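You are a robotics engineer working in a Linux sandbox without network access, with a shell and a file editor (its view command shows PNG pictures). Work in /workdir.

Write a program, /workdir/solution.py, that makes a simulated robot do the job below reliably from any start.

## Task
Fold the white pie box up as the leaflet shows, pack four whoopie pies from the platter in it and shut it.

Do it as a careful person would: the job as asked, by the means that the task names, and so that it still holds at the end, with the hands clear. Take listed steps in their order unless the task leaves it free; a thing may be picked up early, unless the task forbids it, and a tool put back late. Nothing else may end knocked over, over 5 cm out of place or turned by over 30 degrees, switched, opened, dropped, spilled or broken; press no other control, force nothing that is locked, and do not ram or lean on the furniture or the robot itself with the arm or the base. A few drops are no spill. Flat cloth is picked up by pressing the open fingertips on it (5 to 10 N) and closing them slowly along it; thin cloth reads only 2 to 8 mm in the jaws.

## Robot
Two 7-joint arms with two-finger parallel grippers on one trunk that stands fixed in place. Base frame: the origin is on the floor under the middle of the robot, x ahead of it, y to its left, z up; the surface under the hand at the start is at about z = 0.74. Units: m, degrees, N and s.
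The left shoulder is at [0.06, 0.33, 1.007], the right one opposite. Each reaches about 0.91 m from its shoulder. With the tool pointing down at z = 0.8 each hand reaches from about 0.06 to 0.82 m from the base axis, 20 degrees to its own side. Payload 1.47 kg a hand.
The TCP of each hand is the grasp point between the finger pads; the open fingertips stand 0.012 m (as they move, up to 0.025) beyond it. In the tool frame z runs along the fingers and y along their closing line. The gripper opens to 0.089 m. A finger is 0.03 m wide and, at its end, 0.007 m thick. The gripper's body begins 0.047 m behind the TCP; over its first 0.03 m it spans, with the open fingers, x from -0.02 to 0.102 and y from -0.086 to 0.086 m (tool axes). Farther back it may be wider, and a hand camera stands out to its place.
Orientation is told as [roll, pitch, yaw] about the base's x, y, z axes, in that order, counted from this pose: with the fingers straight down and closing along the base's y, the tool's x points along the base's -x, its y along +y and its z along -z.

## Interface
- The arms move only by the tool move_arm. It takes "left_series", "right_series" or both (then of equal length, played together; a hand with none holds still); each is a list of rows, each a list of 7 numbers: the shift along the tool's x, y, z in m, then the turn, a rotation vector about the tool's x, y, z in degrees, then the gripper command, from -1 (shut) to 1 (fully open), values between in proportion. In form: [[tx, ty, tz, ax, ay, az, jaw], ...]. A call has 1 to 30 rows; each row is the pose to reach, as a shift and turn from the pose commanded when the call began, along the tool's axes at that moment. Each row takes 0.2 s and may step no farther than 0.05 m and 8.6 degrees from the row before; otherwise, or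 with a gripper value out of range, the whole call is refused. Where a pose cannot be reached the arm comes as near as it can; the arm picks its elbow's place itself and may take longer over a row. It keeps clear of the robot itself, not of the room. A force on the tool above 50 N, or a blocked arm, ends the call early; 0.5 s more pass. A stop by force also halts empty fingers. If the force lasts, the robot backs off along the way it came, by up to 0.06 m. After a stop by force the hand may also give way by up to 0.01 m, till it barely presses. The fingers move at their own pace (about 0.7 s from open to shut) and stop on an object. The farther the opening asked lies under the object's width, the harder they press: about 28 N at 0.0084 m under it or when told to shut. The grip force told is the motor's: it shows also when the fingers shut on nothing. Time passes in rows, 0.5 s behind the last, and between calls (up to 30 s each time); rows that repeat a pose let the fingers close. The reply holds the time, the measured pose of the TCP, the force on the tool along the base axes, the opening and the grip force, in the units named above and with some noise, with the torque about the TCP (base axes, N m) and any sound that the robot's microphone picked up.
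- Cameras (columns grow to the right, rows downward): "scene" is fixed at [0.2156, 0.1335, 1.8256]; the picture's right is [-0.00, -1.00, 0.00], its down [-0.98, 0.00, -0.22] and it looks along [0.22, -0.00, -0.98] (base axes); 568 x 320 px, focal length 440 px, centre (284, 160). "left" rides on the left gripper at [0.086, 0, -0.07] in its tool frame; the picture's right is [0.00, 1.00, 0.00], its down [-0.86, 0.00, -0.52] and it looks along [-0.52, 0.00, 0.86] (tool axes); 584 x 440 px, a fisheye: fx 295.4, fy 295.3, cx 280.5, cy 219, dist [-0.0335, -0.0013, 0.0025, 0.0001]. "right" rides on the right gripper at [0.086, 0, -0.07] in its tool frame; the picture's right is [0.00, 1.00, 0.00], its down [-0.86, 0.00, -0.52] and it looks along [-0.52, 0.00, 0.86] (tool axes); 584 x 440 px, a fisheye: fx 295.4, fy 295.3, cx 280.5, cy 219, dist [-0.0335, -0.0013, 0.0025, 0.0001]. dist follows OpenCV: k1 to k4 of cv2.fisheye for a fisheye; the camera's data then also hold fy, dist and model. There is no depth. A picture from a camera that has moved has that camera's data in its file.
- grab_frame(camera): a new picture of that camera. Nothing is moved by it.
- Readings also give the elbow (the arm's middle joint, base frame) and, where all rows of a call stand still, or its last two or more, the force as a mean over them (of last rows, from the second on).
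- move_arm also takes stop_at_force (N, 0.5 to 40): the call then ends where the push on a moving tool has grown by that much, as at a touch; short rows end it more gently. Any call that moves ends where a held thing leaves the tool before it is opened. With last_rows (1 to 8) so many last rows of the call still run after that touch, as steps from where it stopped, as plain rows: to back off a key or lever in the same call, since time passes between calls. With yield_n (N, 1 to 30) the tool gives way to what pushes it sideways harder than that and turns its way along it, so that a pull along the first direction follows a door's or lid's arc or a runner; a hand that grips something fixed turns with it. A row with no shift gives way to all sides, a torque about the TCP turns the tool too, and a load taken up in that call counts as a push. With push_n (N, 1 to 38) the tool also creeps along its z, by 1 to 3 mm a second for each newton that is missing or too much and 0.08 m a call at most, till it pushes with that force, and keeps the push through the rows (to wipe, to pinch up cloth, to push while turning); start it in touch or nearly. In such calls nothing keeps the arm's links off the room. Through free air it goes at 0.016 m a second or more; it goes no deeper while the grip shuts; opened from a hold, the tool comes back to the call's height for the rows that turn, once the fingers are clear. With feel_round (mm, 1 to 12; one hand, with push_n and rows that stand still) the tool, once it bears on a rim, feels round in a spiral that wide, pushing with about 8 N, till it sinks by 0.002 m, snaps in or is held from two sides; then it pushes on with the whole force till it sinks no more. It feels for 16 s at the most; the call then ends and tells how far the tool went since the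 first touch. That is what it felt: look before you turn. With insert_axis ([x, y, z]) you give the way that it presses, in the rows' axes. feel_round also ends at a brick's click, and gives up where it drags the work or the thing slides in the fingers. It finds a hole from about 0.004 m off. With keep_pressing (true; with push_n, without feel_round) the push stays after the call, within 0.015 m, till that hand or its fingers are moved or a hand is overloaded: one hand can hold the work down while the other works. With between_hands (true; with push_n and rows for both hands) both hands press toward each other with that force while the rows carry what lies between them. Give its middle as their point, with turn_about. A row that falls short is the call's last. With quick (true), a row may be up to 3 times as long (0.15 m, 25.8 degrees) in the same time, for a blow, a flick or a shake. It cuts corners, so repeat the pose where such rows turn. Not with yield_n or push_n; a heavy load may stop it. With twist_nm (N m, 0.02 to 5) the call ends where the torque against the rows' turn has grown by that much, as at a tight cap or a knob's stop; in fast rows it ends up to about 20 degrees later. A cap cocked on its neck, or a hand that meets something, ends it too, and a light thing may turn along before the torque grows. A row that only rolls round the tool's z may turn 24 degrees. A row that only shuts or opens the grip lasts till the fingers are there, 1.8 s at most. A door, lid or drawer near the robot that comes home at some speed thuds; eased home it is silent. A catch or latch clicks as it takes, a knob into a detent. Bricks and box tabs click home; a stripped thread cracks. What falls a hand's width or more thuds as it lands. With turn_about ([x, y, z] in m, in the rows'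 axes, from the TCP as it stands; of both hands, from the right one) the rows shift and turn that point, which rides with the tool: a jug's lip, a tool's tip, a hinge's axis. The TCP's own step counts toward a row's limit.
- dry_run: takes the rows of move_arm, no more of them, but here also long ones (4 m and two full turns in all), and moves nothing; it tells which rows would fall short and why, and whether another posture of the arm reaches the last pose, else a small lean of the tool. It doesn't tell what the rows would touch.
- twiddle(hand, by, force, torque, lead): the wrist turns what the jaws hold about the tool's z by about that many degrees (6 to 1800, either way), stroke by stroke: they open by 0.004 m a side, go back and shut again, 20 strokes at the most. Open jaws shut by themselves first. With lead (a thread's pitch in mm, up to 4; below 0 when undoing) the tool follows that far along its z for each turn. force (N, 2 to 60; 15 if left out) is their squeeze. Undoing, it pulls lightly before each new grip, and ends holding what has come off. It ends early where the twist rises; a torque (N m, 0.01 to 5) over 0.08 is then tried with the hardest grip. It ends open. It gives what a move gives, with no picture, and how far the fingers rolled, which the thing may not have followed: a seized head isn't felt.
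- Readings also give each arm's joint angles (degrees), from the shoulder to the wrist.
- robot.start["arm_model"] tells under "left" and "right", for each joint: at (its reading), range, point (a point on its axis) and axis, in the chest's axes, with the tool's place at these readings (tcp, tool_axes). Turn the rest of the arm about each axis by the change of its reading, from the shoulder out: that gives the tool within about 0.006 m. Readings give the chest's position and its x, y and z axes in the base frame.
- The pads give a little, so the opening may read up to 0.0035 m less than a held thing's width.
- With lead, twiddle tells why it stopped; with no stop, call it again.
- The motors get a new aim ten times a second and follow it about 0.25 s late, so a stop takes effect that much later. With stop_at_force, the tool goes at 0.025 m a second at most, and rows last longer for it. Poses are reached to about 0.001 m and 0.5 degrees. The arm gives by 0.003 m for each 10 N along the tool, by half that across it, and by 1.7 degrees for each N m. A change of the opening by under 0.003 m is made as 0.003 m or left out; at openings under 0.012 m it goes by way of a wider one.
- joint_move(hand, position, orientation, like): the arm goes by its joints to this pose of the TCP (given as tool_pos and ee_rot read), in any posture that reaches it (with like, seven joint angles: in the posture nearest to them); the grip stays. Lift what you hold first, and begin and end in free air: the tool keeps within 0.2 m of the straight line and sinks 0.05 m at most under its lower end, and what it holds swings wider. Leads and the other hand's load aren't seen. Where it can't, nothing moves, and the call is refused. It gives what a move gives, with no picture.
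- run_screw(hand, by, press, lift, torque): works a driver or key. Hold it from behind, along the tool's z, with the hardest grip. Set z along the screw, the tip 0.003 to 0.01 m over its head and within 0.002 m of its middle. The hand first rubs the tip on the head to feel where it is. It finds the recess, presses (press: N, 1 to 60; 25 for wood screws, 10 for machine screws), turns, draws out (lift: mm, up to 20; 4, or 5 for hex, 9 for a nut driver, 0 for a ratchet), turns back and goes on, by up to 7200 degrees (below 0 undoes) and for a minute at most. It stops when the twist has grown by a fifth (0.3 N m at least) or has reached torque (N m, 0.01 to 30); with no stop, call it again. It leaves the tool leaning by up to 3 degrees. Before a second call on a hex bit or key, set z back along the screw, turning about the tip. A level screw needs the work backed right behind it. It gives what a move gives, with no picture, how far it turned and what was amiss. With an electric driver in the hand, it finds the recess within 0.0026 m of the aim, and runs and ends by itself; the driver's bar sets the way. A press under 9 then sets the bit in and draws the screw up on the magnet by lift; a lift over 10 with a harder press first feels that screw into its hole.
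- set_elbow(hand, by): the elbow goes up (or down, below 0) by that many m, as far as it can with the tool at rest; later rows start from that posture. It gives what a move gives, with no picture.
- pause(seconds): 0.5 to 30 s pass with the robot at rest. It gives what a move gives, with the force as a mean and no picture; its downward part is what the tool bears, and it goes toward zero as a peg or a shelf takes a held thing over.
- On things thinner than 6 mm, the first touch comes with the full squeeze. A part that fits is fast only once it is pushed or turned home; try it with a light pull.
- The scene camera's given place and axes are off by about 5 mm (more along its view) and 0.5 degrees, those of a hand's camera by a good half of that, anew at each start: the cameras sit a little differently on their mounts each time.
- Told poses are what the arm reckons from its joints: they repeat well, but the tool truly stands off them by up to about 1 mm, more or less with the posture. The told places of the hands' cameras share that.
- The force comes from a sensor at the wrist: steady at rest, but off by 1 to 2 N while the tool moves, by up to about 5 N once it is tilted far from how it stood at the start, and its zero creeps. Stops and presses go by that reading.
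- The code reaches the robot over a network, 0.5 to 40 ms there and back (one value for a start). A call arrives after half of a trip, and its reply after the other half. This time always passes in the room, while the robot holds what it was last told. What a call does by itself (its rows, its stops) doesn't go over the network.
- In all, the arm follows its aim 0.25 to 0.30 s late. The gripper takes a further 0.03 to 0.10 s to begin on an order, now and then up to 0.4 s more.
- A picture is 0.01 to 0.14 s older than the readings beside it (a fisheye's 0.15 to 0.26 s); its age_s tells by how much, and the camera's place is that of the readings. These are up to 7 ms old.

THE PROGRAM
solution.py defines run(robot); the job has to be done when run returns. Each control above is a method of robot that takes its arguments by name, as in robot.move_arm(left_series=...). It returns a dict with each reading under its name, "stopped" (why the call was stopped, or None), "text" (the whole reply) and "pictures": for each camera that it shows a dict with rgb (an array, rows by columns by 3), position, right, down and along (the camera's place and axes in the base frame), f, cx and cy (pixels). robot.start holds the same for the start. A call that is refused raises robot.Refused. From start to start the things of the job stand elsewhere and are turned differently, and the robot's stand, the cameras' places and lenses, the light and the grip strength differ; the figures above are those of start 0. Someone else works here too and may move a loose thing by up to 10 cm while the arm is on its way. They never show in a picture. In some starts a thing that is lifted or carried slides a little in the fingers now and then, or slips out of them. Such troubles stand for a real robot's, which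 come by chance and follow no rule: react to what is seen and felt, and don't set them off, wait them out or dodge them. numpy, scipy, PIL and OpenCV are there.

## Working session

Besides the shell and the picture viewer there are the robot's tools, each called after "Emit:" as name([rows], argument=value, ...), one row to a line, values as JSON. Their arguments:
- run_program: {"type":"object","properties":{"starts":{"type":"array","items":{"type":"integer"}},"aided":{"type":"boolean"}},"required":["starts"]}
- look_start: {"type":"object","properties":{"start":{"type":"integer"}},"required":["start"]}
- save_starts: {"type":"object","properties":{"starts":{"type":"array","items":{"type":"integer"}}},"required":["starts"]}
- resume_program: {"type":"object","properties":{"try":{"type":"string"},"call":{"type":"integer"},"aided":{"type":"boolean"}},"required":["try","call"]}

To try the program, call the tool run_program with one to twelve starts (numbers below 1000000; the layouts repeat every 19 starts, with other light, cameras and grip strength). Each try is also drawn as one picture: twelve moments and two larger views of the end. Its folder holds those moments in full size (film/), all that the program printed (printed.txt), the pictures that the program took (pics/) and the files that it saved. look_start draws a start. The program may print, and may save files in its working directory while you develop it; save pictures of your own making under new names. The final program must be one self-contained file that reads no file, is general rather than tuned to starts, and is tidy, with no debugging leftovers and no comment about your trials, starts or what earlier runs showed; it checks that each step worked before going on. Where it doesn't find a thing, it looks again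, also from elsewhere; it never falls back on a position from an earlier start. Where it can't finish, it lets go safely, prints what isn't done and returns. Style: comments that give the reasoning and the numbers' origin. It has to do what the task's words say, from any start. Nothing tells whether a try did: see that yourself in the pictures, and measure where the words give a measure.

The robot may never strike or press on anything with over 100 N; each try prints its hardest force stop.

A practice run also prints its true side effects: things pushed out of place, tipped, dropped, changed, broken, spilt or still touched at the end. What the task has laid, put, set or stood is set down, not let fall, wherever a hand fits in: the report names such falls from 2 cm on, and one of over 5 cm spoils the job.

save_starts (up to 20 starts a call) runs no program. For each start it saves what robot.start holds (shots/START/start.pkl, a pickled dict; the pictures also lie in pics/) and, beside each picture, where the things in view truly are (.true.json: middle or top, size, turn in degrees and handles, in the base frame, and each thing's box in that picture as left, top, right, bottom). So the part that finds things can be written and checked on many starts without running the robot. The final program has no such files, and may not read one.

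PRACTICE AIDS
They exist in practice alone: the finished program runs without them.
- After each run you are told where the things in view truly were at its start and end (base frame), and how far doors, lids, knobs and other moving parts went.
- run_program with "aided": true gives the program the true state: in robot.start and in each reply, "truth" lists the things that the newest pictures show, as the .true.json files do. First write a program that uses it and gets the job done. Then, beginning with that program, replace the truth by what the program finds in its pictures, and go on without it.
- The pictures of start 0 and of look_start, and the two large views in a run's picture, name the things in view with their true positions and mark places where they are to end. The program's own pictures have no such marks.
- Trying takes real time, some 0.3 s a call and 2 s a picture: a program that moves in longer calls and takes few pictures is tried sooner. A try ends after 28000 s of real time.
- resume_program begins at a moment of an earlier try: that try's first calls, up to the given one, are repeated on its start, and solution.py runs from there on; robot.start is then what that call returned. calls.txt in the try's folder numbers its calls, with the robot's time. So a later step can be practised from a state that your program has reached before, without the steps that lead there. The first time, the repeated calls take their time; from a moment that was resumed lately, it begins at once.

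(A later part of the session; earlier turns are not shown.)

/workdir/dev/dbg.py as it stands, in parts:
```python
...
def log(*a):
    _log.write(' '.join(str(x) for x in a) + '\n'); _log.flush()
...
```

View /tmp/v/m.png

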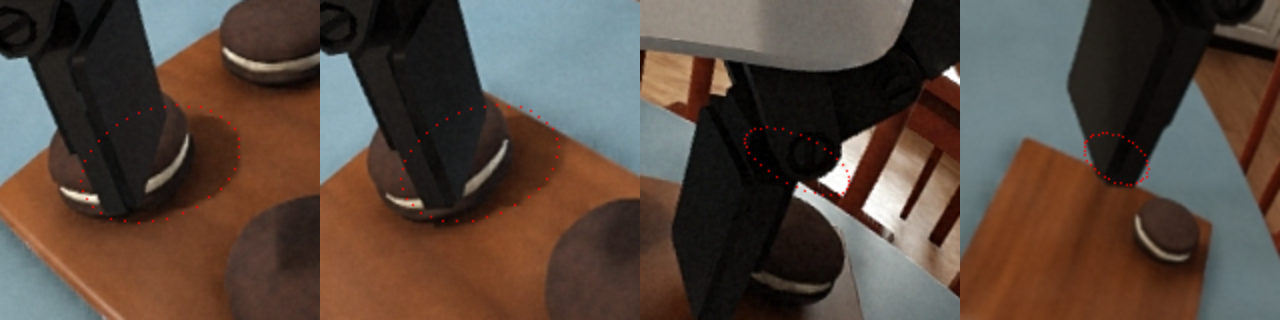

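```bash
cd /workdir && cat src/*.py dev/dbg.py > solution.py; python3 -m py_compile solution.py; cat > show.sh <<'E'
#!/bin/bash
# compact view of a run's log
for d in "$@"; do echo "== $d held:$(grep -c 'held thing' $d/log.txt) $(grep '^END' $d/log.txt | cut -c1-16) picks:$(grep -c '== pack_pie' $d/log.txt)"; grep -E '!!!|>>|Traceback|Error' $d/log.txt | grep -vE 'heard: click(, click)?.\]|held thing|holds four' | cut -c1-200; done
E
```

```text
(no output)
```

Emit:
run_program(starts=[0,14,15,16,17,18,20,23,30,22], aided=true)

```text
start 0: the program ran to its end; ended at 584 s after 363 calls; force stops 0; side effects: none; picture: runs/042_start0/film.png
truly, at the start (base frame, m): white pie box middle [0.443, 0.244, 0.741], turned -5.0 degrees; whoopie pie middle [0.549, -0.105, 0.766], turned 172.0 degrees; white pie box inside top [0.443, 0.246, 0.743], turned -5.0 degrees; whoopie pie middle [0.598, -0.183, 0.766], turned 102.0 degrees; whoopie pie middle [0.476, -0.151, 0.766], turned -118.0 degrees; whoopie pie middle [0.525, -0.229, 0.766], turned 32.0 degrees; white pie box front wall middle [0.431, 0.122, 0.741], turned to -0.0 degrees (shut 90.0, open 0.0); white pie box wall top middle [0.428, 0.093, 0.741], turned to -0.0 degrees (shut 90.0, open 0.0); platter middle [0.537, -0.167, 0.746], turned 32.0 degrees; white pie box inner wall middle [0.426, 0.065, 0.741], turned to 0.0 degrees (shut 90.0, open 0.0); white pie box right front ear middle [0.548, 0.111, 0.741], turned to -0.0 degrees (shut 90.0, open 0.0); white pie box left front ear middle [0.315, 0.133, 0.741], turned to -0.0 degrees (shut 90.0, open 0.0); white pie box right side middle [0.559, 0.233, 0.741], turned to 0.0 degrees (shut 90.0, open 0.0); white pie box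 left side middle [0.326, 0.255, 0.741], turned to 0.0 degrees (shut 90.0, open 0.0); white pie box back wall middle [0.454, 0.366, 0.741], turned to -0.0 degrees (shut 90.0, open 0.0); leaflet middle [0.745, 0.223, 0.873], turned -92.0 degrees
truly, at the end (base frame, m): white pie box middle [0.423, 0.127, 0.741], turned 1.0 degrees; white pie box inside top [0.423, 0.129, 0.743], turned 1.0 degrees; white pie box wall top middle [0.424, 0.034, 0.793], turned to 85.4 degrees (shut 90.0, open 0.0); white pie box lid middle [0.423, 0.135, 0.792], turned to 92.6 degrees (shut 90.0, open 0.0); white pie box lid flap middle [0.424, 0.042, 0.771], turned to 87.1 degrees (shut 90.0, open 0.0); white pie box inner wall middle [0.424, 0.038, 0.768], turned to 93.8 degrees (shut 90.0, open 0.0); white pie box front wall middle [0.424, 0.031, 0.767], turned to 89.5 degrees (shut 90.0, open 0.0); white pie box left front ear middle [0.361, 0.033, 0.767], turned to 89.6 degrees (shut 90.0, open 0.0); white pie box back wall middle [0.422, 0.225, 0.767], turned to 87.5 degrees (shut 90.0, open 0.0); white pie box left back ear middle [0.359, 0.22, 0.767], turned to 89.6 degrees (shut 90.0, open 0.0); white pie box left lid wing middle [0.337, 0.13, 0.772], turned to 92.0 degrees (shut 90.0, open 0.0); white pie box right lid wing middle [0.51, 0.132, 0.772], turned to 90.2 degrees (shut 90.0, open 0.0); white pie box left side middle [0.331, 0.126, 0.767], turned to 89.3 degrees (shut 90.0, open 0.0); white pie box right side middle [0.515, 0.128, 0.767], turned to 89.3 degrees (shut 90.0, open 0.0); platter middle [0.537, -0.167, 0.746], turned 32.0 degrees; leaflet middle [0.745, 0.223, 0.873], turned -92.0 degrees
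truly, parts that move: white pie box front wall turns from 90 (shut) to 0 (open) degrees: -0 at the start, -0 to 90.6 on the way, 89.5 at the end; white pie box wall top turns from 90 (shut) to 0 (open) degrees: -0 at the start, -0 to 97.2 on the way, 85.4 at the end; white pie box inner wall turns from 90 (shut) to 0 (open) degrees: 0 at the start, 0 to 109.3 on the way, 93.8 at the end; white pie box right front ear turns from 90 (shut) to 0 (open) degrees: -0 at the start, -14.7 to 146.2 on the way, 89.6 at the end; white pie box left front ear turns from 90 (shut) to 0 (open) degrees: -0 at the start, -14.7 to 143.2 on the way, 89.6 at the end; white pie box right side turns from 90 (shut) to 0 (open) degrees: 0 at the start, 0 to 141.7 on the way, 89.3 at the end; white pie box left side turns from 90 (shut) to 0 (open) degrees: 0 at the start, 0 to 141.6 on the way, 89.3 at the end; white pie box back wall turns from 90 (shut) to 0 (open) degrees: -0 at the start, -0.2 to 90.5 on the way, 87.5 at the end

start 14: the program ran to its end; ended at 623 s after 389 calls; force stops 0; side effects: none; picture: runs/042_start14/film.png
truly, at the start (base frame, m): white pie box middle [0.448, 0.243, 0.741], turned 27.0 degrees; whoopie pie middle [0.497, -0.177, 0.766], turned 54.0 degrees; white pie box inside top [0.447, 0.244, 0.743], turned 27.0 degrees; whoopie pie middle [0.46, -0.093, 0.766], turned -156.0 degrees; whoopie pie middle [0.381, -0.128, 0.766], turned -86.0 degrees; whoopie pie middle [0.418, -0.212, 0.766], turned -16.0 degrees; white pie box front wall middle [0.503, 0.134, 0.741], turned to -0.0 degrees (shut 90.0, open 0.0); white pie box left front ear middle [0.399, 0.081, 0.741], turned to -0.0 degrees (shut 90.0, open 0.0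); white pie box left side middle [0.343, 0.19, 0.741], turned to 0.0 degrees (shut 90.0, open 0.0); platter middle [0.439, -0.153, 0.746], turned -156.0 degrees; white pie box wall top middle [0.516, 0.108, 0.741], turned to -0.0 degrees (shut 90.0, open 0.0); white pie box inner wall middle [0.529, 0.082, 0.741], turned to 0.0 degrees (shut 90.0, open 0.0); white pie box right front ear middle [0.608, 0.186, 0.741], turned to -0.0 degrees (shut 90.0, open 0.0); white pie box right side middle [0.553, 0.296, 0.741], turned to 0.0 degrees (shut 90.0, open 0.0); white pie box back wall middle [0.393, 0.352, 0.741], turned to -0.0 degrees (shut 90.0, open 0.0); white pie box left back ear middle [0.289, 0.299, 0.741], turned to 0.0 degrees (shut 90.0, open 0.0)
truly, at the end (base frame, m): white pie box middle [0.424, 0.131, 0.741], turned -1.0 degrees; white pie box inside top [0.424, 0.133, 0.743], turned -1.0 degrees; white pie box wall top middle [0.423, 0.037, 0.793], turned to 86.9 degrees (shut 90.0, open 0.0); white pie box lid middle [0.424, 0.138, 0.793], turned to 92.4 degrees (shut 90.0, open 0.0); white pie box lid flap middle [0.423, 0.046, 0.771], turned to 87.2 degrees (shut 90.0, open 0.0); white pie box inner wall middle [0.423, 0.041, 0.768], turned to 92.3 degrees (shut 90.0, open 0.0); white pie box front wall middle [0.423, 0.034, 0.767], turned to 89.4 degrees (shut 90.0, open 0.0); white pie box left front ear middle [0.36, 0.038, 0.767], turned to 89.6 degrees (shut 90.0, open 0.0); white pie box back wall middle [0.425, 0.229, 0.767], turned to 87.5 degrees (shut 90.0, open 0.0); white pie box left back ear middle [0.361, 0.225, 0.767], turned to 89.6 degrees (shut 90.0, open 0.0); white pie box right lid wing middle [0.511, 0.134, 0.772], turned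 to 90.4 degrees (shut 90.0, open 0.0); white pie box left lid wing middle [0.337, 0.136, 0.772], turned to 91.8 degrees (shut 90.0, open 0.0); white pie box right side middle [0.515, 0.13, 0.767], turned to 89.3 degrees (shut 90.0, open 0.0); white pie box left side middle [0.332, 0.132, 0.767], turned to 89.3 degrees (shut 90.0, open 0.0); platter middle [0.439, -0.153, 0.746], turned -156.0 degrees; leaflet middle [0.767, 0.241, 0.873], turned -93.0 degrees
truly, parts that move: white pie box front wall turns from 90 (shut) to 0 (open) degrees: -0 at the start, -0 to 90.6 on the way, 89.4 at the end; white pie box left front ear turns from 90 (shut) to 0 (open) degrees: -0 at the start, -14.6 to 143.6 on the way, 89.6 at the end; white pie box left side turns from 90 (shut) to 0 (open) degrees: 0 at the start, 0 to 141.6 on the way, 89.3 at the end; white pie box wall top turns from 90 (shut) to 0 (open) degrees: -0 at the start, -0 to 97.2 on the way, 86.9 at the end; white pie box inner wall turns from 90 (shut) to 0 (open) degrees: 0 at the start, 0 to 109.3 on the way, 92.3 at the end; white pie box right front ear turns from 90 (shut) to 0 (open) degrees: -0 at the start, -12.6 to 145.7 on the way, 89.6 at the end; white pie box right side turns from 90 (shut) to 0 (open) degrees: 0 at the start, 0 to 140.6 on the way, 89.3 at the end; white pie box back wall turns from 90 (shut) to 0 (open) degrees: -0 at the start, -0.2 to 90.5 on the way, 87.5 at the end

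start 15: the program ran to its end; ended at 603 s after 376 calls; force stops 0; side effects: none; picture: runs/042_start15/film.png
truly, at the start (base frame, m): white pie box middle [0.387, 0.213, 0.741], turned -7.0 degrees; whoopie pie middle [0.401, -0.102, 0.766], turned 122.0 degrees; white pie box inside top [0.387, 0.214, 0.743], turned -7.0 degrees; whoopie pie middle [0.309, -0.106, 0.766], turned -88.0 degrees; whoopie pie middle [0.313, -0.192, 0.766], turned -18.0 degrees; whoopie pie middle [0.405, -0.188, 0.766], turned 52.0 degrees; white pie box right side middle [0.503, 0.199, 0.741], turned to 0.0 degrees (shut 90.0, open 0.0); white pie box right front ear middle [0.489, 0.078, 0.741], turned to -0.0 degrees (shut 90.0, open 0.0); white pie box right back ear middle [0.517, 0.32, 0.741], turned to 0.0 degrees (shut 90.0, open 0.0); leaflet middle [0.696, 0.299, 0.873], turned -90.0 degrees; white pie box front wall middle [0.373, 0.091, 0.741], turned to -0.0 degrees (shut 90.0, open 0.0); white pie box back wall middle [0.401, 0.334, 0.741], turned to -0.0 degrees (shut 90.0, open 0.0); white pie box wall top middle [0.37, 0.063, 0.741], turned to -0.0 degrees (shut 90.0, open 0.0); white pie box inner wall middle [0.366, 0.034, 0.741], turned to 0.0 degrees (shut 90.0, open 0.0); platter middle [0.357, -0.147, 0.746], turned -88.0 degrees; white pie box left side middle [0.27, 0.226, 0.741], turned to 0.0 degrees (shut 90.0, open 0.0)
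truly, at the end (base frame, m): white pie box middle [0.407, 0.125, 0.741], turned 0.0 degrees; white pie box inside top [0.407, 0.126, 0.743], turned 0.0 degrees; white pie box wall top middle [0.406, 0.031, 0.793], turned to 84.1 degrees (shut 90.0, open 0.0); white pie box lid middle [0.407, 0.132, 0.792], turned to 93.0 degrees (shut 90.0, open 0.0); white pie box lid flap middle [0.406, 0.04, 0.77], turned to 86.8 degrees (shut 90.0, open 0.0); white pie box inner wall middle [0.406, 0.035, 0.768], turned to 95.0 degrees (shut 90.0, open 0.0); white pie box front wall middle [0.406, 0.028, 0.767], turned to 89.5 degrees (shut 90.0, open 0.0); white pie box left front ear middle [0.344, 0.031, 0.767], turned to 89.6 degrees (shut 90.0, open 0.0); white pie box back wall middle [0.407, 0.222, 0.767], turned to 87.6 degrees (shut 90.0, open 0.0); white pie box left back ear middle [0.343, 0.218, 0.767], turned to 89.6 degrees (shut 90.0, open 0.0); white pie box right lid wing middle [0.493, 0.128, 0.771], turned to 90.8 degrees (shut 90.0, open 0.0); white pie box left lid wing middle [0.32, 0.129, 0.771], turned to 91.7 degrees (shut 90.0, open 0.0); white pie box right side middle [0.498, 0.125, 0.767], turned to 89.3 degrees (shut 90.0, open 0.0); white pie box left side middle [0.315, 0.125, 0.767], turned to 89.3 degrees (shut 90.0, open 0.0); platter middle [0.357, -0.147, 0.746], turned -88.0 degrees; leaflet middle [0.696, 0.299, 0.873], turned -90.0 degrees
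truly, parts that move: white pie box right side turns from 90 (shut) to 0 (open) degrees: 0 at the start, 0 to 141.4 on the way, 89.3 at the end; white pie box right front ear turns from 90 (shut) to 0 (open) degrees: -0 at the start, -14.2 to 139.2 on the way, 89.6 at the end; white pie box right back ear turns from 90 (shut) to 0 (open) degrees: 0 at the start, -14.1 to 148.6 on the way, 89.6 at the end; white pie box front wall turns from 90 (shut) to 0 (open) degrees: -0 at the start, -0 to 90.5 on the way, 89.5 at the end; white pie box back wall turns from 90 (shut) to 0 (open) degrees: -0 at the start, -0.6 to 90.5 on the way, 87.6 at the end; white pie box wall top turns from 90 (shut) to 0 (open) degrees: -0 at the start, -0 to 97.3 on the way, 84.1 at the end; white pie box inner wall turns from 90 (shut) to 0 (open) degrees: 0 at the start, 0 to 109.6 on the way, 95 at the end; white pie box left side turns from 90 (shut) to 0 (open) degrees: 0 at the start, 0 to 142.1 on the way, 89.3 at the end

start 16: the program ran to its end; ended at 368 s after 231 calls; force stops 0; side effects: none; picture: runs/042_start16/film.png
truly, at the start (base frame, m): white pie box middle [0.414, 0.165, 0.741], turned 0.0 degrees; whoopie pie middle [0.496, -0.146, 0.766], turned 120.0 degrees; white pie box inside top [0.414, 0.167, 0.743], turned 0.0 degrees; whoopie pie middle [0.384, -0.203, 0.766], turned -20.0 degrees; whoopie pie middle [0.415, -0.116, 0.766], turned -170.0 degrees; whoopie pie middle [0.464, -0.232, 0.766], turned 50.0 degrees; white pie box right side middle [0.531, 0.164, 0.741], turned to 0.0 degrees (shut 90.0, open 0.0); platter middle [0.44, -0.174, 0.746], turned -20.0 degrees; white pie box back wall middle [0.415, 0.287, 0.741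], turned to -0.0 degrees (shut 90.0, open 0.0); white pie box front wall middle [0.413, 0.043, 0.741], turned to -0.0 degrees (shut 90.0, open 0.0); white pie box left side middle [0.297, 0.166, 0.741], turned to 0.0 degrees (shut 90.0, open 0.0); white pie box wall top middle [0.413, 0.014, 0.741], turned to -0.0 degrees (shut 90.0, open 0.0); white pie box right back ear middle [0.532, 0.286, 0.741], turned to 0.0 degrees (shut 90.0, open 0.0); white pie box right front ear middle [0.53, 0.042, 0.741], turned to -0.0 degrees (shut 90.0, open 0.0); white pie box left back ear middle [0.298, 0.288, 0.741], turned to 0.0 degrees (shut 90.0, open 0.0); white pie box inner wall middle [0.413, -0.014, 0.741], turned to 0.0 degrees (shut 90.0, open 0.0)
truly, at the end (base frame, m): white pie box middle [0.374, 0.131, 0.742], turned 0.0 degrees; whoopie pie middle [0.496, -0.146, 0.766], turned 120.0 degrees; white pie box inside top [0.374, 0.132, 0.743], turned 0.0 degrees; whoopie pie middle [0.384, -0.203, 0.766], turned -20.0 degrees; whoopie pie middle [0.415, -0.116, 0.766], turned -170.0 degrees; whoopie pie middle [0.464, -0.232, 0.766], turned 50.0 degrees; white pie box wall top middle [0.374, 0.037, 0.793], turned to 90.0 degrees (shut 90.0, open 0.0); white pie box inner wall middle [0.374, 0.041, 0.767], turned to 89.2 degrees (shut 90.0, open 0.0); white pie box front wall middle [0.374, 0.034, 0.767], turned to 89.4 degrees (shut 90.0, open 0.0); white pie box left front ear middle [0.311, 0.037, 0.767], turned to 89.6 degrees (shut 90.0, open 0.0); white pie box right back ear middle [0.438, 0.228, 0.767], turned to 81.7 degrees (shut 90.0, open 0.0); white pie box left back ear middle [0.311, 0.227, 0.767], turned to 83.4 degrees (shut 90.0, open 0.0);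 white pie box right side middle [0.466, 0.131, 0.767], turned to 89.3 degrees (shut 90.0, open 0.0); white pie box left side middle [0.282, 0.131, 0.767], turned to 89.3 degrees (shut 90.0, open 0.0); white pie box lid middle [0.375, 0.37, 0.741], turned to -0.0 degrees (shut 90.0, open 0.0); white pie box back wall middle [0.374, 0.253, 0.741], turned to -0.0 degrees (shut 90.0, open 0.0)
truly, parts that move: white pie box right side turns from 90 (shut) to 0 (open) degrees: 0 at the start, 0 to 141.9 on the way, 89.3 at the end; white pie box back wall turns from 90 (shut) to 0 (open) degrees: -0 at the start, -0.3 to 0.7 on the way, -0 at the end; white pie box front wall turns from 90 (shut) to 0 (open) degrees: -0 at the start, -0 to 90.7 on the way, 89.4 at the end; white pie box left side turns from 90 (shut) to 0 (open) degrees: 0 at the start, 0 to 142.3 on the way, 89.3 at the end; white pie box wall top turns from 90 (shut) to 0 (open) degrees: -0 at the start, -0 to 97.2 on the way, 90 at the end; white pie box right back ear turns from 90 (shut) to 0 (open) degrees: 0 at the start, -15.8 to 145.3 on the way, 81.7 at the end; white pie box right front ear turns from 90 (shut) to 0 (open) degrees: -0 at the start, -15.8 to 146.5 on the way, 89.6 at the end; white pie box left back ear turns from 90 (shut) to 0 (open) degrees: 0 at the start, -16.9 to 148.4 on the way, 83.4 at the end

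start 17: the program ran to its end; ended at 675 s after 418 calls; force stops 0; side effects: none; picture: runs/042_start17/film.png
truly, at the start (base frame, m): white pie box middle [0.504, 0.289, 0.741], turned -2.0 degrees; whoopie pie middle [0.57, -0.162, 0.766], turned -21.0 degrees; white pie box inside top [0.504, 0.291, 0.743], turned -2.0 degrees; whoopie pie middle [0.572, -0.076, 0.766], turned -91.0 degrees; whoopie pie middle [0.662, -0.164, 0.766], turned 49.0 degrees; whoopie pie middle [0.664, -0.078, 0.766], turned 119.0 degrees; platter middle [0.617, -0.12, 0.746], turned -91.0 degrees; white pie box left front ear middle [0.382, 0.172, 0.741], turned to -0.0 degrees (shut 90.0, open 0.0); white pie box front wall middle [0.499, 0.167, 0.741], turned to -0.0 degrees (shut 90.0, open 0.0); white pie box left side middle [0.387, 0.294, 0.741], turned to 0.0 degrees (shut 90.0, open 0.0); white pie box inner wall middle [0.496, 0.11, 0.741], turned to 0.0 degrees (shut 90.0, open 0.0); white pie box wall top middle [0.498, 0.138, 0.741], turned to -0.0 degrees (shut 90.0, open 0.0); white pie box right front ear middle [0.616, 0.162, 0.741], turned to -0.0 degrees (shut 90.0, open 0.0); white pie box left back ear middle [0.392, 0.416, 0.741], turned to 0.0 degrees (shut 90.0, open 0.0); white pie box right side middle [0.621, 0.285, 0.741], turned to 0.0 degrees (shut 90.0, open 0.0); white pie box back wall middle [0.509, 0.412, 0.741], turned to -0.0 degrees (shut 90.0, open 0.0)
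truly, at the end (base frame, m): white pie box middle [0.483, 0.125, 0.741], turned -1.0 degrees; white pie box inside top [0.483, 0.127, 0.743], turned -1.0 degrees; white pie box wall top middle [0.481, 0.032, 0.793], turned to 85.0 degrees (shut 90.0, open 0.0); white pie box lid middle [0.483, 0.133, 0.792], turned to 92.5 degrees (shut 90.0, open 0.0); white pie box lid flap middle [0.481, 0.04, 0.771], turned to 87.2 degrees (shut 90.0, open 0.0); white pie box inner wall middle [0.481, 0.036, 0.768], turned to 94.2 degrees (shut 90.0, open 0.0); white pie box front wall middle [0.481, 0.029, 0.767], turned to 89.5 degrees (shut 90.0, open 0.0); white pie box left front ear middle [0.419, 0.034, 0.767], turned to 89.6 degrees (shut 90.0, open 0.0); white pie box back wall middle [0.486, 0.223, 0.767], turned to 87.5 degrees (shut 90.0, open 0.0); white pie box left back ear middle [0.422, 0.22, 0.767], turned to 89.6 degrees (shut 90.0, open 0.0); white pie box right lid wing middle [0.57, 0.127, 0.772], turned to 90.1 degrees (shut 90.0, open 0.0); white pie box left lid wing middle [0.397, 0.131, 0.772], turned to 91.7 degrees (shut 90.0, open 0.0); white pie box right side middle [0.575, 0.123, 0.767], turned to 89.3 degrees (shut 90.0, open 0.0); white pie box left side middle [0.391, 0.128, 0.767], turned to 89.3 degrees (shut 90.0, open 0.0); platter middle [0.617, -0.12, 0.746], turned -91.0 degrees; leaflet middle [0.806, 0.223, 0.873], turned -98.0 degrees
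truly, parts that move: white pie box left front ear turns from 90 (shut) to 0 (open) degrees: -0 at the start, -16.3 to 145.2 on the way, 89.6 at the end; white pie box front wall turns from 90 (shut) to 0 (open) degrees: -0 at the start, -0 to 90.5 on the way, 89.5 at the end; white pie box left side turns from 90 (shut) to 0 (open) degrees: 0 at the start, 0 to 142.1 on the way, 89.3 at the end; white pie box inner wall turns from 90 (shut) to 0 (open) degrees: 0 at the start, 0 to 109.3 on the way, 94.2 at the end; white pie box wall top turns from 90 (shut) to 0 (open) degrees: -0 at the start, -0 to 97.7 on the way, 85 at the end; white pie box right front ear turns from 90 (shut) to 0 (open) degrees: -0 at the start, -14.1 to 143 on the way, 89.6 at the end; white pie box left back ear turns from 90 (shut) to 0 (open) degrees: 0 at the start, -16.3 to 147.6 on the way, 89.6 at the end; white pie box right side turns from 90 (shut) to 0 (open) degrees: 0 at the start, 0 to 141.4 on the way, 89.3 at the end

start 18: the program ran to its end; ended at 57 s after 55 calls; force stops 0; side effects: none; picture: runs/042_start18/film.png
truly, at the start (base frame, m): white pie box middle [0.373, 0.286, 0.741], turned -17.0 degrees; whoopie pie middle [0.406, -0.194, 0.766], turned -11.0 degrees; white pie box inside top [0.374, 0.287, 0.743], turned -17.0 degrees; whoopie pie middle [0.437, -0.072, 0.766], turned -151.0 degrees; whoopie pie middle [0.482, -0.152, 0.766], turned 59.0 degrees; whoopie pie middle [0.362, -0.114, 0.766], turned -81.0 degrees; white pie box right front ear middle [0.45, 0.134, 0.741], turned to -0.0 degrees (shut 90.0, open 0.0); platter middle [0.422, -0.133, 0.746], turned -151.0 degrees; white pie box front wall middle [0.338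, 0.169, 0.741], turned to -0.0 degrees (shut 90.0, open 0.0); white pie box right side middle [0.486, 0.252, 0.741], turned to 0.0 degrees (shut 90.0, open 0.0); white pie box wall top middle [0.329, 0.141, 0.741], turned to -0.0 degrees (shut 90.0, open 0.0); white pie box inner wall middle [0.321, 0.114, 0.741], turned to 0.0 degrees (shut 90.0, open 0.0); white pie box left front ear middle [0.226, 0.203, 0.741], turned to -0.0 degrees (shut 90.0, open 0.0); white pie box right back ear middle [0.521, 0.368, 0.741], turned to 0.0 degrees (shut 90.0, open 0.0); white pie box left side middle [0.261, 0.32, 0.741], turned to 0.0 degrees (shut 90.0, open 0.0); leaflet middle [0.734, 0.229, 0.873], turned -75.0 degrees
truly, at the end (base frame, m): white pie box middle [0.398, 0.264, 0.742], turned -5.0 degrees; whoopie pie middle [0.406, -0.194, 0.766], turned -11.0 degrees; white pie box inside top [0.398, 0.266, 0.743], turned -5.0 degrees; whoopie pie middle [0.437, -0.072, 0.766], turned -151.0 degrees; whoopie pie middle [0.482, -0.152, 0.766], turned 59.0 degrees; whoopie pie middle [0.362, -0.114, 0.766], turned -81.0 degrees; white pie box front wall middle [0.388, 0.142, 0.742], turned to 0.0 degrees (shut 90.0, open 0.0); white pie box back wall middle [0.408, 0.386, 0.742], turned to -0.0 degrees (shut 90.0, open 0.0); white pie box lid middle [0.418, 0.502, 0.741], turned to 0.0 degrees (shut 90.0, open 0.0); white pie box wall top middle [0.385, 0.113, 0.742], turned to 0.1 degrees (shut 90.0, open 0.0); white pie box inner wall middle [0.383, 0.085, 0.742], turned to 0.0 degrees (shut 90.0, open 0.0); white pie box left lid wing middle [0.312, 0.515, 0.742], turned to 0.0 degrees (shut 90.0, open 0.0); white pie box right front ear middle [0.504, 0.132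, 0.742], turned to 0.0 degrees (shut 90.0, open 0.0); white pie box left back ear middle [0.292, 0.395, 0.742], turned to 0.0 degrees (shut 90.0, open 0.0); white pie box left front ear middle [0.271, 0.152, 0.742], turned to 0.0 degrees (shut 90.0, open 0.0); white pie box right lid wing middle [0.525, 0.497, 0.742], turned to 0.0 degrees (shut 90.0, open 0.0)
truly, parts that move: white pie box right front ear turns from 90 (shut) to 0 (open) degrees: -0 at the start, -0 to -0 on the way, 0 at the end; white pie box front wall turns from 90 (shut) to 0 (open) degrees: -0 at the start, -0 to -0 on the way, 0 at the end; white pie box right side turns from 90 (shut) to 0 (open) degrees: 0 at the start, 0 to 0 on the way, 0 at the end; white pie box wall top turns from 90 (shut) to 0 (open) degrees: -0 at the start, -0 to 0.1 on the way, 0.1 at the end; white pie box inner wall turns from 90 (shut) to 0 (open) degrees: 0 at the start, 0 to 0 on the way, 0 at the end; white pie box left front ear turns from 90 (shut) to 0 (open) degrees: -0 at the start, -0 to -0 on the way, 0 at the end; white pie box right back ear turns from 90 (shut) to 0 (open) degrees: 0 at the start, 0 to 0 on the way, 0 at the end; white pie box left side turns from 90 (shut) to 0 (open) degrees: 0 at the start, 0 to 0 on the way, 0 at the end

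start 20: the program ran to its end; ended at 611 s after 380 calls; force stops 0; side effects: none; picture: runs/042_start20/film.png
truly, at the start (base frame, m): white pie box middle [0.485, 0.202, 0.741], turned 11.0 degrees; whoopie pie middle [0.522, -0.111, 0.766], turned -160.0 degrees; white pie box inside top [0.485, 0.204, 0.743], turned 11.0 degrees; whoopie pie middle [0.559, -0.232, 0.766], turned 60.0 degrees; whoopie pie middle [0.479, -0.186, 0.766], turned -90.0 degrees; whoopie pie middle [0.602, -0.157, 0.766], turned 130.0 degrees; white pie box left side middle [0.37, 0.181, 0.741], turned to 0.0 degrees (shut 90.0, open 0.0); white pie box left back ear middle [0.347, 0.3, 0.741], turned to 0.0 degrees (shut 90.0, open 0.0); white pie box back wall middle [0.462, 0.322, 0.741], turned to -0.0 degrees (shut 90.0, open 0.0); white pie box left front ear middle [0.392, 0.06, 0.741], turned to -0.0 degrees (shut 90.0, open 0.0); white pie box front wall middle [0.507, 0.082, 0.741], turned to -0.0 degrees (shut 90.0, open 0.0); platter middle [0.541, -0.171, 0.746], turned 60.0 degrees; white pie box wall top middle [0.513, 0.054, 0.741], turned to -0.0 degrees (shut 90.0, open 0.0); white pie box right side middle [0.6, 0.224, 0.741], turned to 0.0 degrees (shut 90.0, open 0.0); white pie box inner wall middle [0.518, 0.026, 0.741], turned to 0.0 degrees (shut 90.0, open 0.0); white pie box right back ear middle [0.577, 0.344, 0.741], turned to 0.0 degrees (shut 90.0, open 0.0)
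truly, at the end (base frame, m): white pie box middle [0.426, 0.127, 0.741], turned -1.0 degrees; white pie box inside top [0.426, 0.129, 0.743], turned -1.0 degrees; white pie box wall top middle [0.425, 0.034, 0.793], turned to 85.2 degrees (shut 90.0, open 0.0); white pie box lid middle [0.426, 0.135, 0.792], turned to 92.7 degrees (shut 90.0, open 0.0); white pie box lid flap middle [0.425, 0.042, 0.771], turned to 87.0 degrees (shut 90.0, open 0.0); white pie box inner wall middle [0.425, 0.038, 0.768], turned to 93.9 degrees (shut 90.0, open 0.0); white pie box front wall middle [0.425, 0.031, 0.767], turned to 89.5 degrees (shut 90.0, open 0.0); white pie box left front ear middle [0.362, 0.035, 0.767], turned to 89.6 degrees (shut 90.0, open 0.0); white pie box back wall middle [0.427, 0.225, 0.767], turned to 87.5 degrees (shut 90.0, open 0.0); white pie box left back ear middle [0.363, 0.221, 0.767], turned to 89.6 degrees (shut 90.0, open 0.0); white pie box right lid wing middle [0.513, 0.13, 0.772], turned to 90.4 degrees (shut 90.0, open 0.0); white pie box left lid wing middle [0.339, 0.132, 0.772], turned to 92.1 degrees (shut 90.0, open 0.0); white pie box right side middle [0.517, 0.126, 0.767], turned to 89.3 degrees (shut 90.0, open 0.0); white pie box left side middle [0.334, 0.128, 0.767], turned to 89.3 degrees (shut 90.0, open 0.0); platter middle [0.541, -0.171, 0.746], turned 60.0 degrees; leaflet middle [0.744, 0.265, 0.873], turned -83.0 degrees
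truly, parts that move: white pie box left side turns from 90 (shut) to 0 (open) degrees: 0 at the start, 0 to 142.3 on the way, 89.3 at the end; white pie box left back ear turns from 90 (shut) to 0 (open) degrees: 0 at the start, -16.7 to 149.2 on the way, 89.6 at the end; white pie box back wall turns from 90 (shut) to 0 (open) degrees: -0 at the start, -0.4 to 90.5 on the way, 87.5 at the end; white pie box left front ear turns from 90 (shut) to 0 (open) degrees: -0 at the start, -16.8 to 145.5 on the way, 89.6 at the end; white pie box front wall turns from 90 (shut) to 0 (open) degrees: -0 at the start, -0 to 90.5 on the way, 89.5 at the end; white pie box wall top turns from 90 (shut) to 0 (open) degrees: -0 at the start, -0 to 97.3 on the way, 85.2 at the end; white pie box right side turns from 90 (shut) to 0 (open) degrees: 0 at the start, 0 to 141.9 on the way, 89.3 at the end; white pie box inner wall turns from 90 (shut) to 0 (open) degrees: 0 at the start, 0 to 109.4 on the way, 93.9 at the end

start 23: the program ran to its end; ended at 660 s after 417 calls; force stops 0; side effects: none; picture: runs/042_start23/film.png
truly, at the start (base frame, m): white pie box middle [0.506, 0.218, 0.741], turned 0.0 degrees; whoopie pie middle [0.553, -0.17, 0.766], turned 115.0 degrees; white pie box inside top [0.506, 0.219, 0.743], turned 0.0 degrees; whoopie pie middle [0.436, -0.216, 0.766], turned -25.0 degrees; whoopie pie middle [0.514, -0.253, 0.766], turned 45.0 degrees; whoopie pie middle [0.475, -0.133, 0.766], turned -175.0 degrees; platter middle [0.494, -0.193, 0.746], turned -25.0 degrees; white pie box left side middle [0.389, 0.219, 0.741], turned to 0.0 degrees (shut 90.0, open 0.0); white pie box left front ear middle [0.388, 0.096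, 0.741], turned to -0.0 degrees (shut 90.0, open 0.0); white pie box front wall middle [0.505, 0.095, 0.741], turned to -0.0 degrees (shut 90.0, open 0.0); white pie box wall top middle [0.505, 0.066, 0.741], turned to -0.0 degrees (shut 90.0, open 0.0); white pie box inner wall middle [0.505, 0.038, 0.741], turned to 0.0 degrees (shut 90.0, open 0.0); white pie box left back ear middle [0.39, 0.34, 0.741], turned to 0.0 degrees (shut 90.0, open 0.0); white pie box back wall middle [0.507, 0.34, 0.741], turned to -0.0 degrees (shut 90.0, open 0.0); white pie box right side middle [0.624, 0.217, 0.741], turned to 0.0 degrees (shut 90.0, open 0.0); white pie box right front ear middle [0.622, 0.094, 0.741], turned to -0.0 degrees (shut 90.0, open 0.0)
truly, at the end (base frame, m): white pie box middle [0.477, 0.127, 0.741], turned 0.0 degrees; white pie box inside top [0.477, 0.128, 0.743], turned 0.0 degrees; white pie box wall top middle [0.477, 0.033, 0.793], turned to 85.5 degrees (shut 90.0, open 0.0); white pie box lid middle [0.477, 0.134, 0.792], turned to 93.0 degrees (shut 90.0, open 0.0); white pie box lid flap middle [0.477, 0.041, 0.77], turned to 86.8 degrees (shut 90.0, open 0.0); white pie box inner wall middle [0.477, 0.037, 0.768], turned to 93.7 degrees (shut 90.0, open 0.0); white pie box front wall middle [0.477, 0.03, 0.767], turned to 89.5 degrees (shut 90.0, open 0.0); white pie box left front ear middle [0.415, 0.033, 0.767], turned to 89.6 degrees (shut 90.0, open 0.0); white pie box back wall middle [0.477, 0.224, 0.767], turned to 87.6 degrees (shut 90.0, open 0.0); white pie box left back ear middle [0.414, 0.22, 0.767], turned to 89.6 degrees (shut 90.0, open 0.0); white pie box right lid wing middle [0.564, 0.131, 0.771], turned to 89.8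 degrees (shut 90.0, open 0.0); white pie box left lid wing middle [0.391, 0.13, 0.771], turned to 91.7 degrees (shut 90.0, open 0.0); white pie box right side middle [0.569, 0.127, 0.767], turned to 89.3 degrees (shut 90.0, open 0.0); white pie box left side middle [0.385, 0.126, 0.767], turned to 89.3 degrees (shut 90.0, open 0.0); platter middle [0.494, -0.193, 0.746], turned -25.0 degrees; leaflet middle [0.816, 0.265, 0.873], turned -82.0 degrees
truly, parts that move: white pie box left side turns from 90 (shut) to 0 (open) degrees: 0 at the start, 0 to 142.2 on the way, 89.3 at the end; white pie box left front ear turns from 90 (shut) to 0 (open) degrees: -0 at the start, -16.5 to 145.2 on the way, 89.6 at the end; white pie box front wall turns from 90 (shut) to 0 (open) degrees: -0 at the start, -0 to 90.6 on the way, 89.5 at the end; white pie box wall top turns from 90 (shut) to 0 (open) degrees: -0 at the start, -0 to 97.4 on the way, 85.5 at the end; white pie box inner wall turns from 90 (shut) to 0 (open) degrees: 0 at the start, 0 to 109.6 on the way, 93.7 at the end; white pie box left back ear turns from 90 (shut) to 0 (open) degrees: 0 at the start, -16.4 to 147.5 on the way, 89.6 at the end; white pie box back wall turns from 90 (shut) to 0 (open) degrees: -0 at the start, -0.3 to 90.5 on the way, 87.6 at the end; white pie box right side turns from 90 (shut) to 0 (open) degrees: 0 at the start, 0 to 141.7 on the way, 89.3 at the end

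start 30: the program ran to its end; ended at 622 s after 384 calls; force stops 0; side effects: none; picture: runs/042_start30/film.png
truly, at the start (base frame, m): white pie box middle [0.404, 0.21, 0.741], turned -22.0 degrees; whoopie pie middle [0.545, -0.138, 0.766], turned -129.0 degrees; white pie box inside top [0.405, 0.212, 0.743], turned -22.0 degrees; whoopie pie middle [0.563, -0.263, 0.766], turned 11.0 degrees; whoopie pie middle [0.491, -0.206, 0.766], turned -59.0 degrees; whoopie pie middle [0.617, -0.196, 0.766], turned 81.0 degrees; white pie box right side middle [0.512, 0.166, 0.741], turned to 0.0 degrees (shut 90.0, open 0.0); platter middle [0.554, -0.201, 0.746], turned -129.0 degrees; white pie box front wall middle [0.358, 0.097, 0.741], turned to -0.0 degrees (shut 90.0, open 0.0); white pie box back wall middle [0.45, 0.324, 0.741], turned to -0.0 degrees (shut 90.0, open 0.0); white pie box left side middle [0.295, 0.254, 0.741], turned to 0.0 degrees (shut 90.0, open 0.0); white pie box wall top middle [0.347, 0.07, 0.741], turned to -0.0 degrees (shut 90.0, open 0.0); white pie box right front ear middle [0.466, 0.053, 0.741], turned to -0.0 degrees (shut 90.0, open 0.0); white pie box right back ear middle [0.558, 0.279, 0.741], turned to 0.0 degrees (shut 90.0, open 0.0); white pie box inner wall middle [0.336, 0.044, 0.741], turned to 0.0 degrees (shut 90.0, open 0.0); white pie box left front ear middle [0.249, 0.141, 0.741], turned to -0.0 degrees (shut 90.0, open 0.0)
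truly, at the end (base frame, m): white pie box middle [0.432, 0.126, 0.741], turned -1.0 degrees; white pie box inside top [0.432, 0.128, 0.743], turned -1.0 degrees; white pie box wall top middle [0.43, 0.033, 0.793], turned to 87.5 degrees (shut 90.0, open 0.0); white pie box lid middle [0.432, 0.133, 0.792], turned to 92.7 degrees (shut 90.0, open 0.0); white pie box lid flap middle [0.431, 0.041, 0.771], turned to 87.0 degrees (shut 90.0, open 0.0); white pie box inner wall middle [0.431, 0.037, 0.768], turned to 91.7 degrees (shut 90.0, open 0.0); white pie box front wall middle [0.43, 0.029, 0.767], turned to 89.4 degrees (shut 90.0, open 0.0); white pie box left front ear middle [0.368, 0.034, 0.767], turned to 89.6 degrees (shut 90.0, open 0.0); white pie box back wall middle [0.433, 0.224, 0.767], turned to 87.5 degrees (shut 90.0, open 0.0); white pie box left back ear middle [0.37, 0.22, 0.767], turned to 89.5 degrees (shut 90.0, open 0.0); white pie box right lid wing middle [0.519, 0.129, 0.772], turned to 90.2 degrees (shut 90.0, open 0.0); white pie box left lid wing middle [0.345, 0.131, 0.772], turned to 91.5 degrees (shut 90.0, open 0.0); white pie box right side middle [0.523, 0.125, 0.767], turned to 89.3 degrees (shut 90.0, open 0.0); white pie box left side middle [0.34, 0.127, 0.767], turned to 89.3 degrees (shut 90.0, open 0.0); platter middle [0.554, -0.201, 0.746], turned -129.0 degrees; leaflet middle [0.794, 0.196, 0.873], turned -101.0 degrees
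truly, parts that move: white pie box right side turns from 90 (shut) to 0 (open) degrees: 0 at the start, 0 to 140.9 on the way, 89.3 at the end; white pie box front wall turns from 90 (shut) to 0 (open) degrees: -0 at the start, -0 to 90.5 on the way, 89.4 at the end; white pie box back wall turns from 90 (shut) to 0 (open) degrees: -0 at the start, -0 to 90.5 on the way, 87.5 at the end; white pie box left side turns from 90 (shut) to 0 (open) degrees: 0 at the start, 0 to 140.8 on the way, 89.3 at the end; white pie box wall top turns from 90 (shut) to 0 (open) degrees: -0 at the start, -0 to 97 on the way, 87.5 at the end; white pie box right front ear turns from 90 (shut) to 0 (open) degrees: -0 at the start, -13 to 143.9 on the way, 89.6 at the end; white pie box right back ear turns from 90 (shut) to 0 (open) degrees: 0 at the start, -13 to 151.4 on the way, 89.5 at the end; white pie box inner wall turns from 90 (shut) to 0 (open) degrees: 0 at the start, 0 to 109.2 on the way, 91.7 at the end

start 22: the program ran to its end; ended at 613 s after 381 calls; force stops 0; side effects: none; picture: runs/042_start22/film.png
truly, at the start (base frame, m): white pie box middle [0.388, 0.124, 0.741], turned -21.0 degrees; whoopie pie middle [0.467, -0.285, 0.766], turned 63.0 degrees; white pie box inside top [0.389, 0.126, 0.743], turned -21.0 degrees; whoopie pie middle [0.345, -0.255, 0.766], turned -77.0 degrees; whoopie pie middle [0.417, -0.208, 0.766], turned -147.0 degrees; whoopie pie middle [0.396, -0.332, 0.766], turned -7.0 degrees; white pie box front wall middle [0.345, 0.01, 0.741], turned to -0.0 degrees (shut 90.0, open 0.0); white pie box wall top middle [0.335, -0.017, 0.741], turned to -0.0 degrees (shut 90.0, open 0.0); platter middle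 [0.406, -0.27, 0.746], turned -147.0 degrees; white pie box right side middle [0.498, 0.083, 0.741], turned to 0.0 degrees (shut 90.0, open 0.0); white pie box left side middle [0.279, 0.165, 0.741], turned to 0.0 degrees (shut 90.0, open 0.0); white pie box right front ear middle [0.454, -0.032, 0.741], turned to -0.0 degrees (shut 90.0, open 0.0); white pie box inner wall middle [0.325, -0.044, 0.741], turned to 0.0 degrees (shut 90.0, open 0.0); white pie box left front ear middle [0.235, 0.051, 0.741], turned to -0.0 degrees (shut 90.0, open 0.0); white pie box back wall middle [0.431, 0.238, 0.741], turned to -0.0 degrees (shut 90.0, open 0.0); white pie box right back ear middle [0.541, 0.197, 0.741], turned to 0.0 degrees (shut 90.0, open 0.0)
truly, at the end (base frame, m): white pie box middle [0.426, 0.126, 0.741], turned -1.0 degrees; white pie box inside top [0.426, 0.127, 0.743], turned -1.0 degrees; white pie box wall top middle [0.424, 0.032, 0.793], turned to 84.6 degrees (shut 90.0, open 0.0); white pie box lid middle [0.426, 0.133, 0.792], turned to 92.7 degrees (shut 90.0, open 0.0); white pie box lid flap middle [0.425, 0.04, 0.771], turned to 87.0 degrees (shut 90.0, open 0.0); white pie box inner wall middle [0.424, 0.036, 0.768], turned to 94.5 degrees (shut 90.0, open 0.0); white pie box front wall middle [0.424, 0.029, 0.767], turned to 89.5 degrees (shut 90.0, open 0.0); white pie box left front ear middle [0.362, 0.033, 0.767], turned to 89.6 degrees (shut 90.0, open 0.0); white pie box back wall middle [0.428, 0.223, 0.767], turned to 87.5 degrees (shut 90.0, open 0.0); white pie box left back ear middle [0.364, 0.22, 0.767], turned to 89.6 degrees (shut 90.0, open 0.0); white pie box right lid wing middle [0.513, 0.128, 0.772], turned to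 89.8 degrees (shut 90.0, open 0.0); white pie box left lid wing middle [0.34, 0.131, 0.772], turned to 91.6 degrees (shut 90.0, open 0.0); white pie box right side middle [0.518, 0.124, 0.767], turned to 89.3 degrees (shut 90.0, open 0.0); white pie box left side middle [0.334, 0.127, 0.767], turned to 89.3 degrees (shut 90.0, open 0.0); leaflet middle [0.768, 0.185, 0.873], turned -95.0 degrees; platter middle [0.406, -0.27, 0.746], turned -147.0 degrees
truly, parts that move: white pie box front wall turns from 90 (shut) to 0 (open) degrees: -0 at the start, -0 to 90.6 on the way, 89.5 at the end; white pie box wall top turns from 90 (shut) to 0 (open) degrees: -0 at the start, -0 to 97 on the way, 84.6 at the end; white pie box right side turns from 90 (shut) to 0 (open) degrees: 0 at the start, 0 to 141.9 on the way, 89.3 at the end; white pie box left side turns from 90 (shut) to 0 (open) degrees: 0 at the start, 0 to 141.9 on the way, 89.3 at the end; white pie box right front ear turns from 90 (shut) to 0 (open) degrees: -0 at the start, -15.7 to 142.5 on the way, 89.6 at the end; white pie box inner wall turns from 90 (shut) to 0 (open) degrees: 0 at the start, 0 to 109.2 on the way, 94.5 at the end; white pie box left front ear turns from 90 (shut) to 0 (open) degrees: -0 at the start, -15.2 to 144 on the way, 89.6 at the end; white pie box back wall turns from 90 (shut) to 0 (open) degrees: -0 at the start, -0.1 to 90.5 on the way, 87.5 at the end
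```

```bash
cd /workdir; ./show.sh runs/042_*
```

```text
== runs/042_start0 held:1 END 363 583.7 {' picks:4
== runs/042_start14 held:2 END 389 623.1 {' picks:4
== runs/042_start15 held:1 END 376 603.1 {' picks:4
== runs/042_start16 held:1 END 231 367.8 {' picks:0
   >> 187 ['left hand out of reach, approached as far as the arm can: row 2 (row 2: joint 2, 4 at its end (1 is at the shoulder); short by 0.025 m and 0.0 degrees)']
!!! While trying to fold the near wing in: a hand could not reach its place.
   >> 199 ['left hand out of reach, approached as far as the arm can: row 2 (row 2: joint 2, 4 at its end (1 is at the shoulder); short by 0.024 m and 0.0 degrees)']
!!! While trying to fold the near wing in: a hand could not reach its place.
   >> 211 ['left hand out of reach, approached as far as the arm can: row 2 (row 2: joint 2, 4 at its end (1 is at the shoulder); short by 0.024 m and 0.0 degrees)']
!!! While trying to fold the near wing in: a hand could not reach its place.
   >> 223 ['left hand out of reach, approached as far as the arm can: row 2 (row 2: joint 2, 4 at its end (1 is at the shoulder); short by 0.024 m and 0.0 degrees)']
!!! While trying to fold the near wing in: a hand could not reach its place.
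!!! Giving up: 4 tries to fold the near wing in failed. Not done: fold the near wing in, fold the far wing in, fold the flap in, raise the back wall and lid, pack four pies, shut the lid.
== runs/042_start17 held:4 END 418 675.0 {' picks:5
!!! While trying to fold the flap in: the box does not seem to be where it was seen.
== runs/042_start18 held:0 END 55 57.1 {'fr picks:0
   >> 25 ["right hand out of reach, approached as far as the arm can: row 2 (row 2: the arm would meet the robot's body; short by 0.01 m and 0.0 degrees)"]
!!! While trying to raise the near side: a hand could not reach its place.
   >> 33 ["right hand out of reach, approached as far as the arm can: row 2 (row 2: the arm would meet the robot's body; short by 0.009 m and 0.0 degrees)"]
!!! While trying to raise the near side: a hand could not reach its place.
   >> 41 ["right hand out of reach, approached as far as the arm can: row 2 (row 2: the arm would meet the robot's body; short by 0.01 m and 0.0 degrees)"]
!!! While trying to raise the near side: a hand could not reach its place.
   >> 49 ["right hand out of reach, approached as far as the arm can: row 2 (row 2: the arm would meet the robot's body; short by 0.007 m and 0.0 degrees)"]
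!!! While trying to raise the near side: a hand could not reach its place.
!!! Giving up: 4 tries to raise the near side failed. Not done: raise the near side, raise the far side, fold the front ears in, raise the front wall, roll the front wall over the ears, fold the back 
== runs/042_start20 held:6 END 380 610.6 {' picks:4
== runs/042_start22 held:5 END 381 613.1 {' picks:4
== runs/042_start23 held:3 END 417 660.4 {' picks:5
!!! While trying to fold the back ears in: the box does not seem to be where it was seen.
== runs/042_start30 held:2 END 384 622.2 {' picks:4
```

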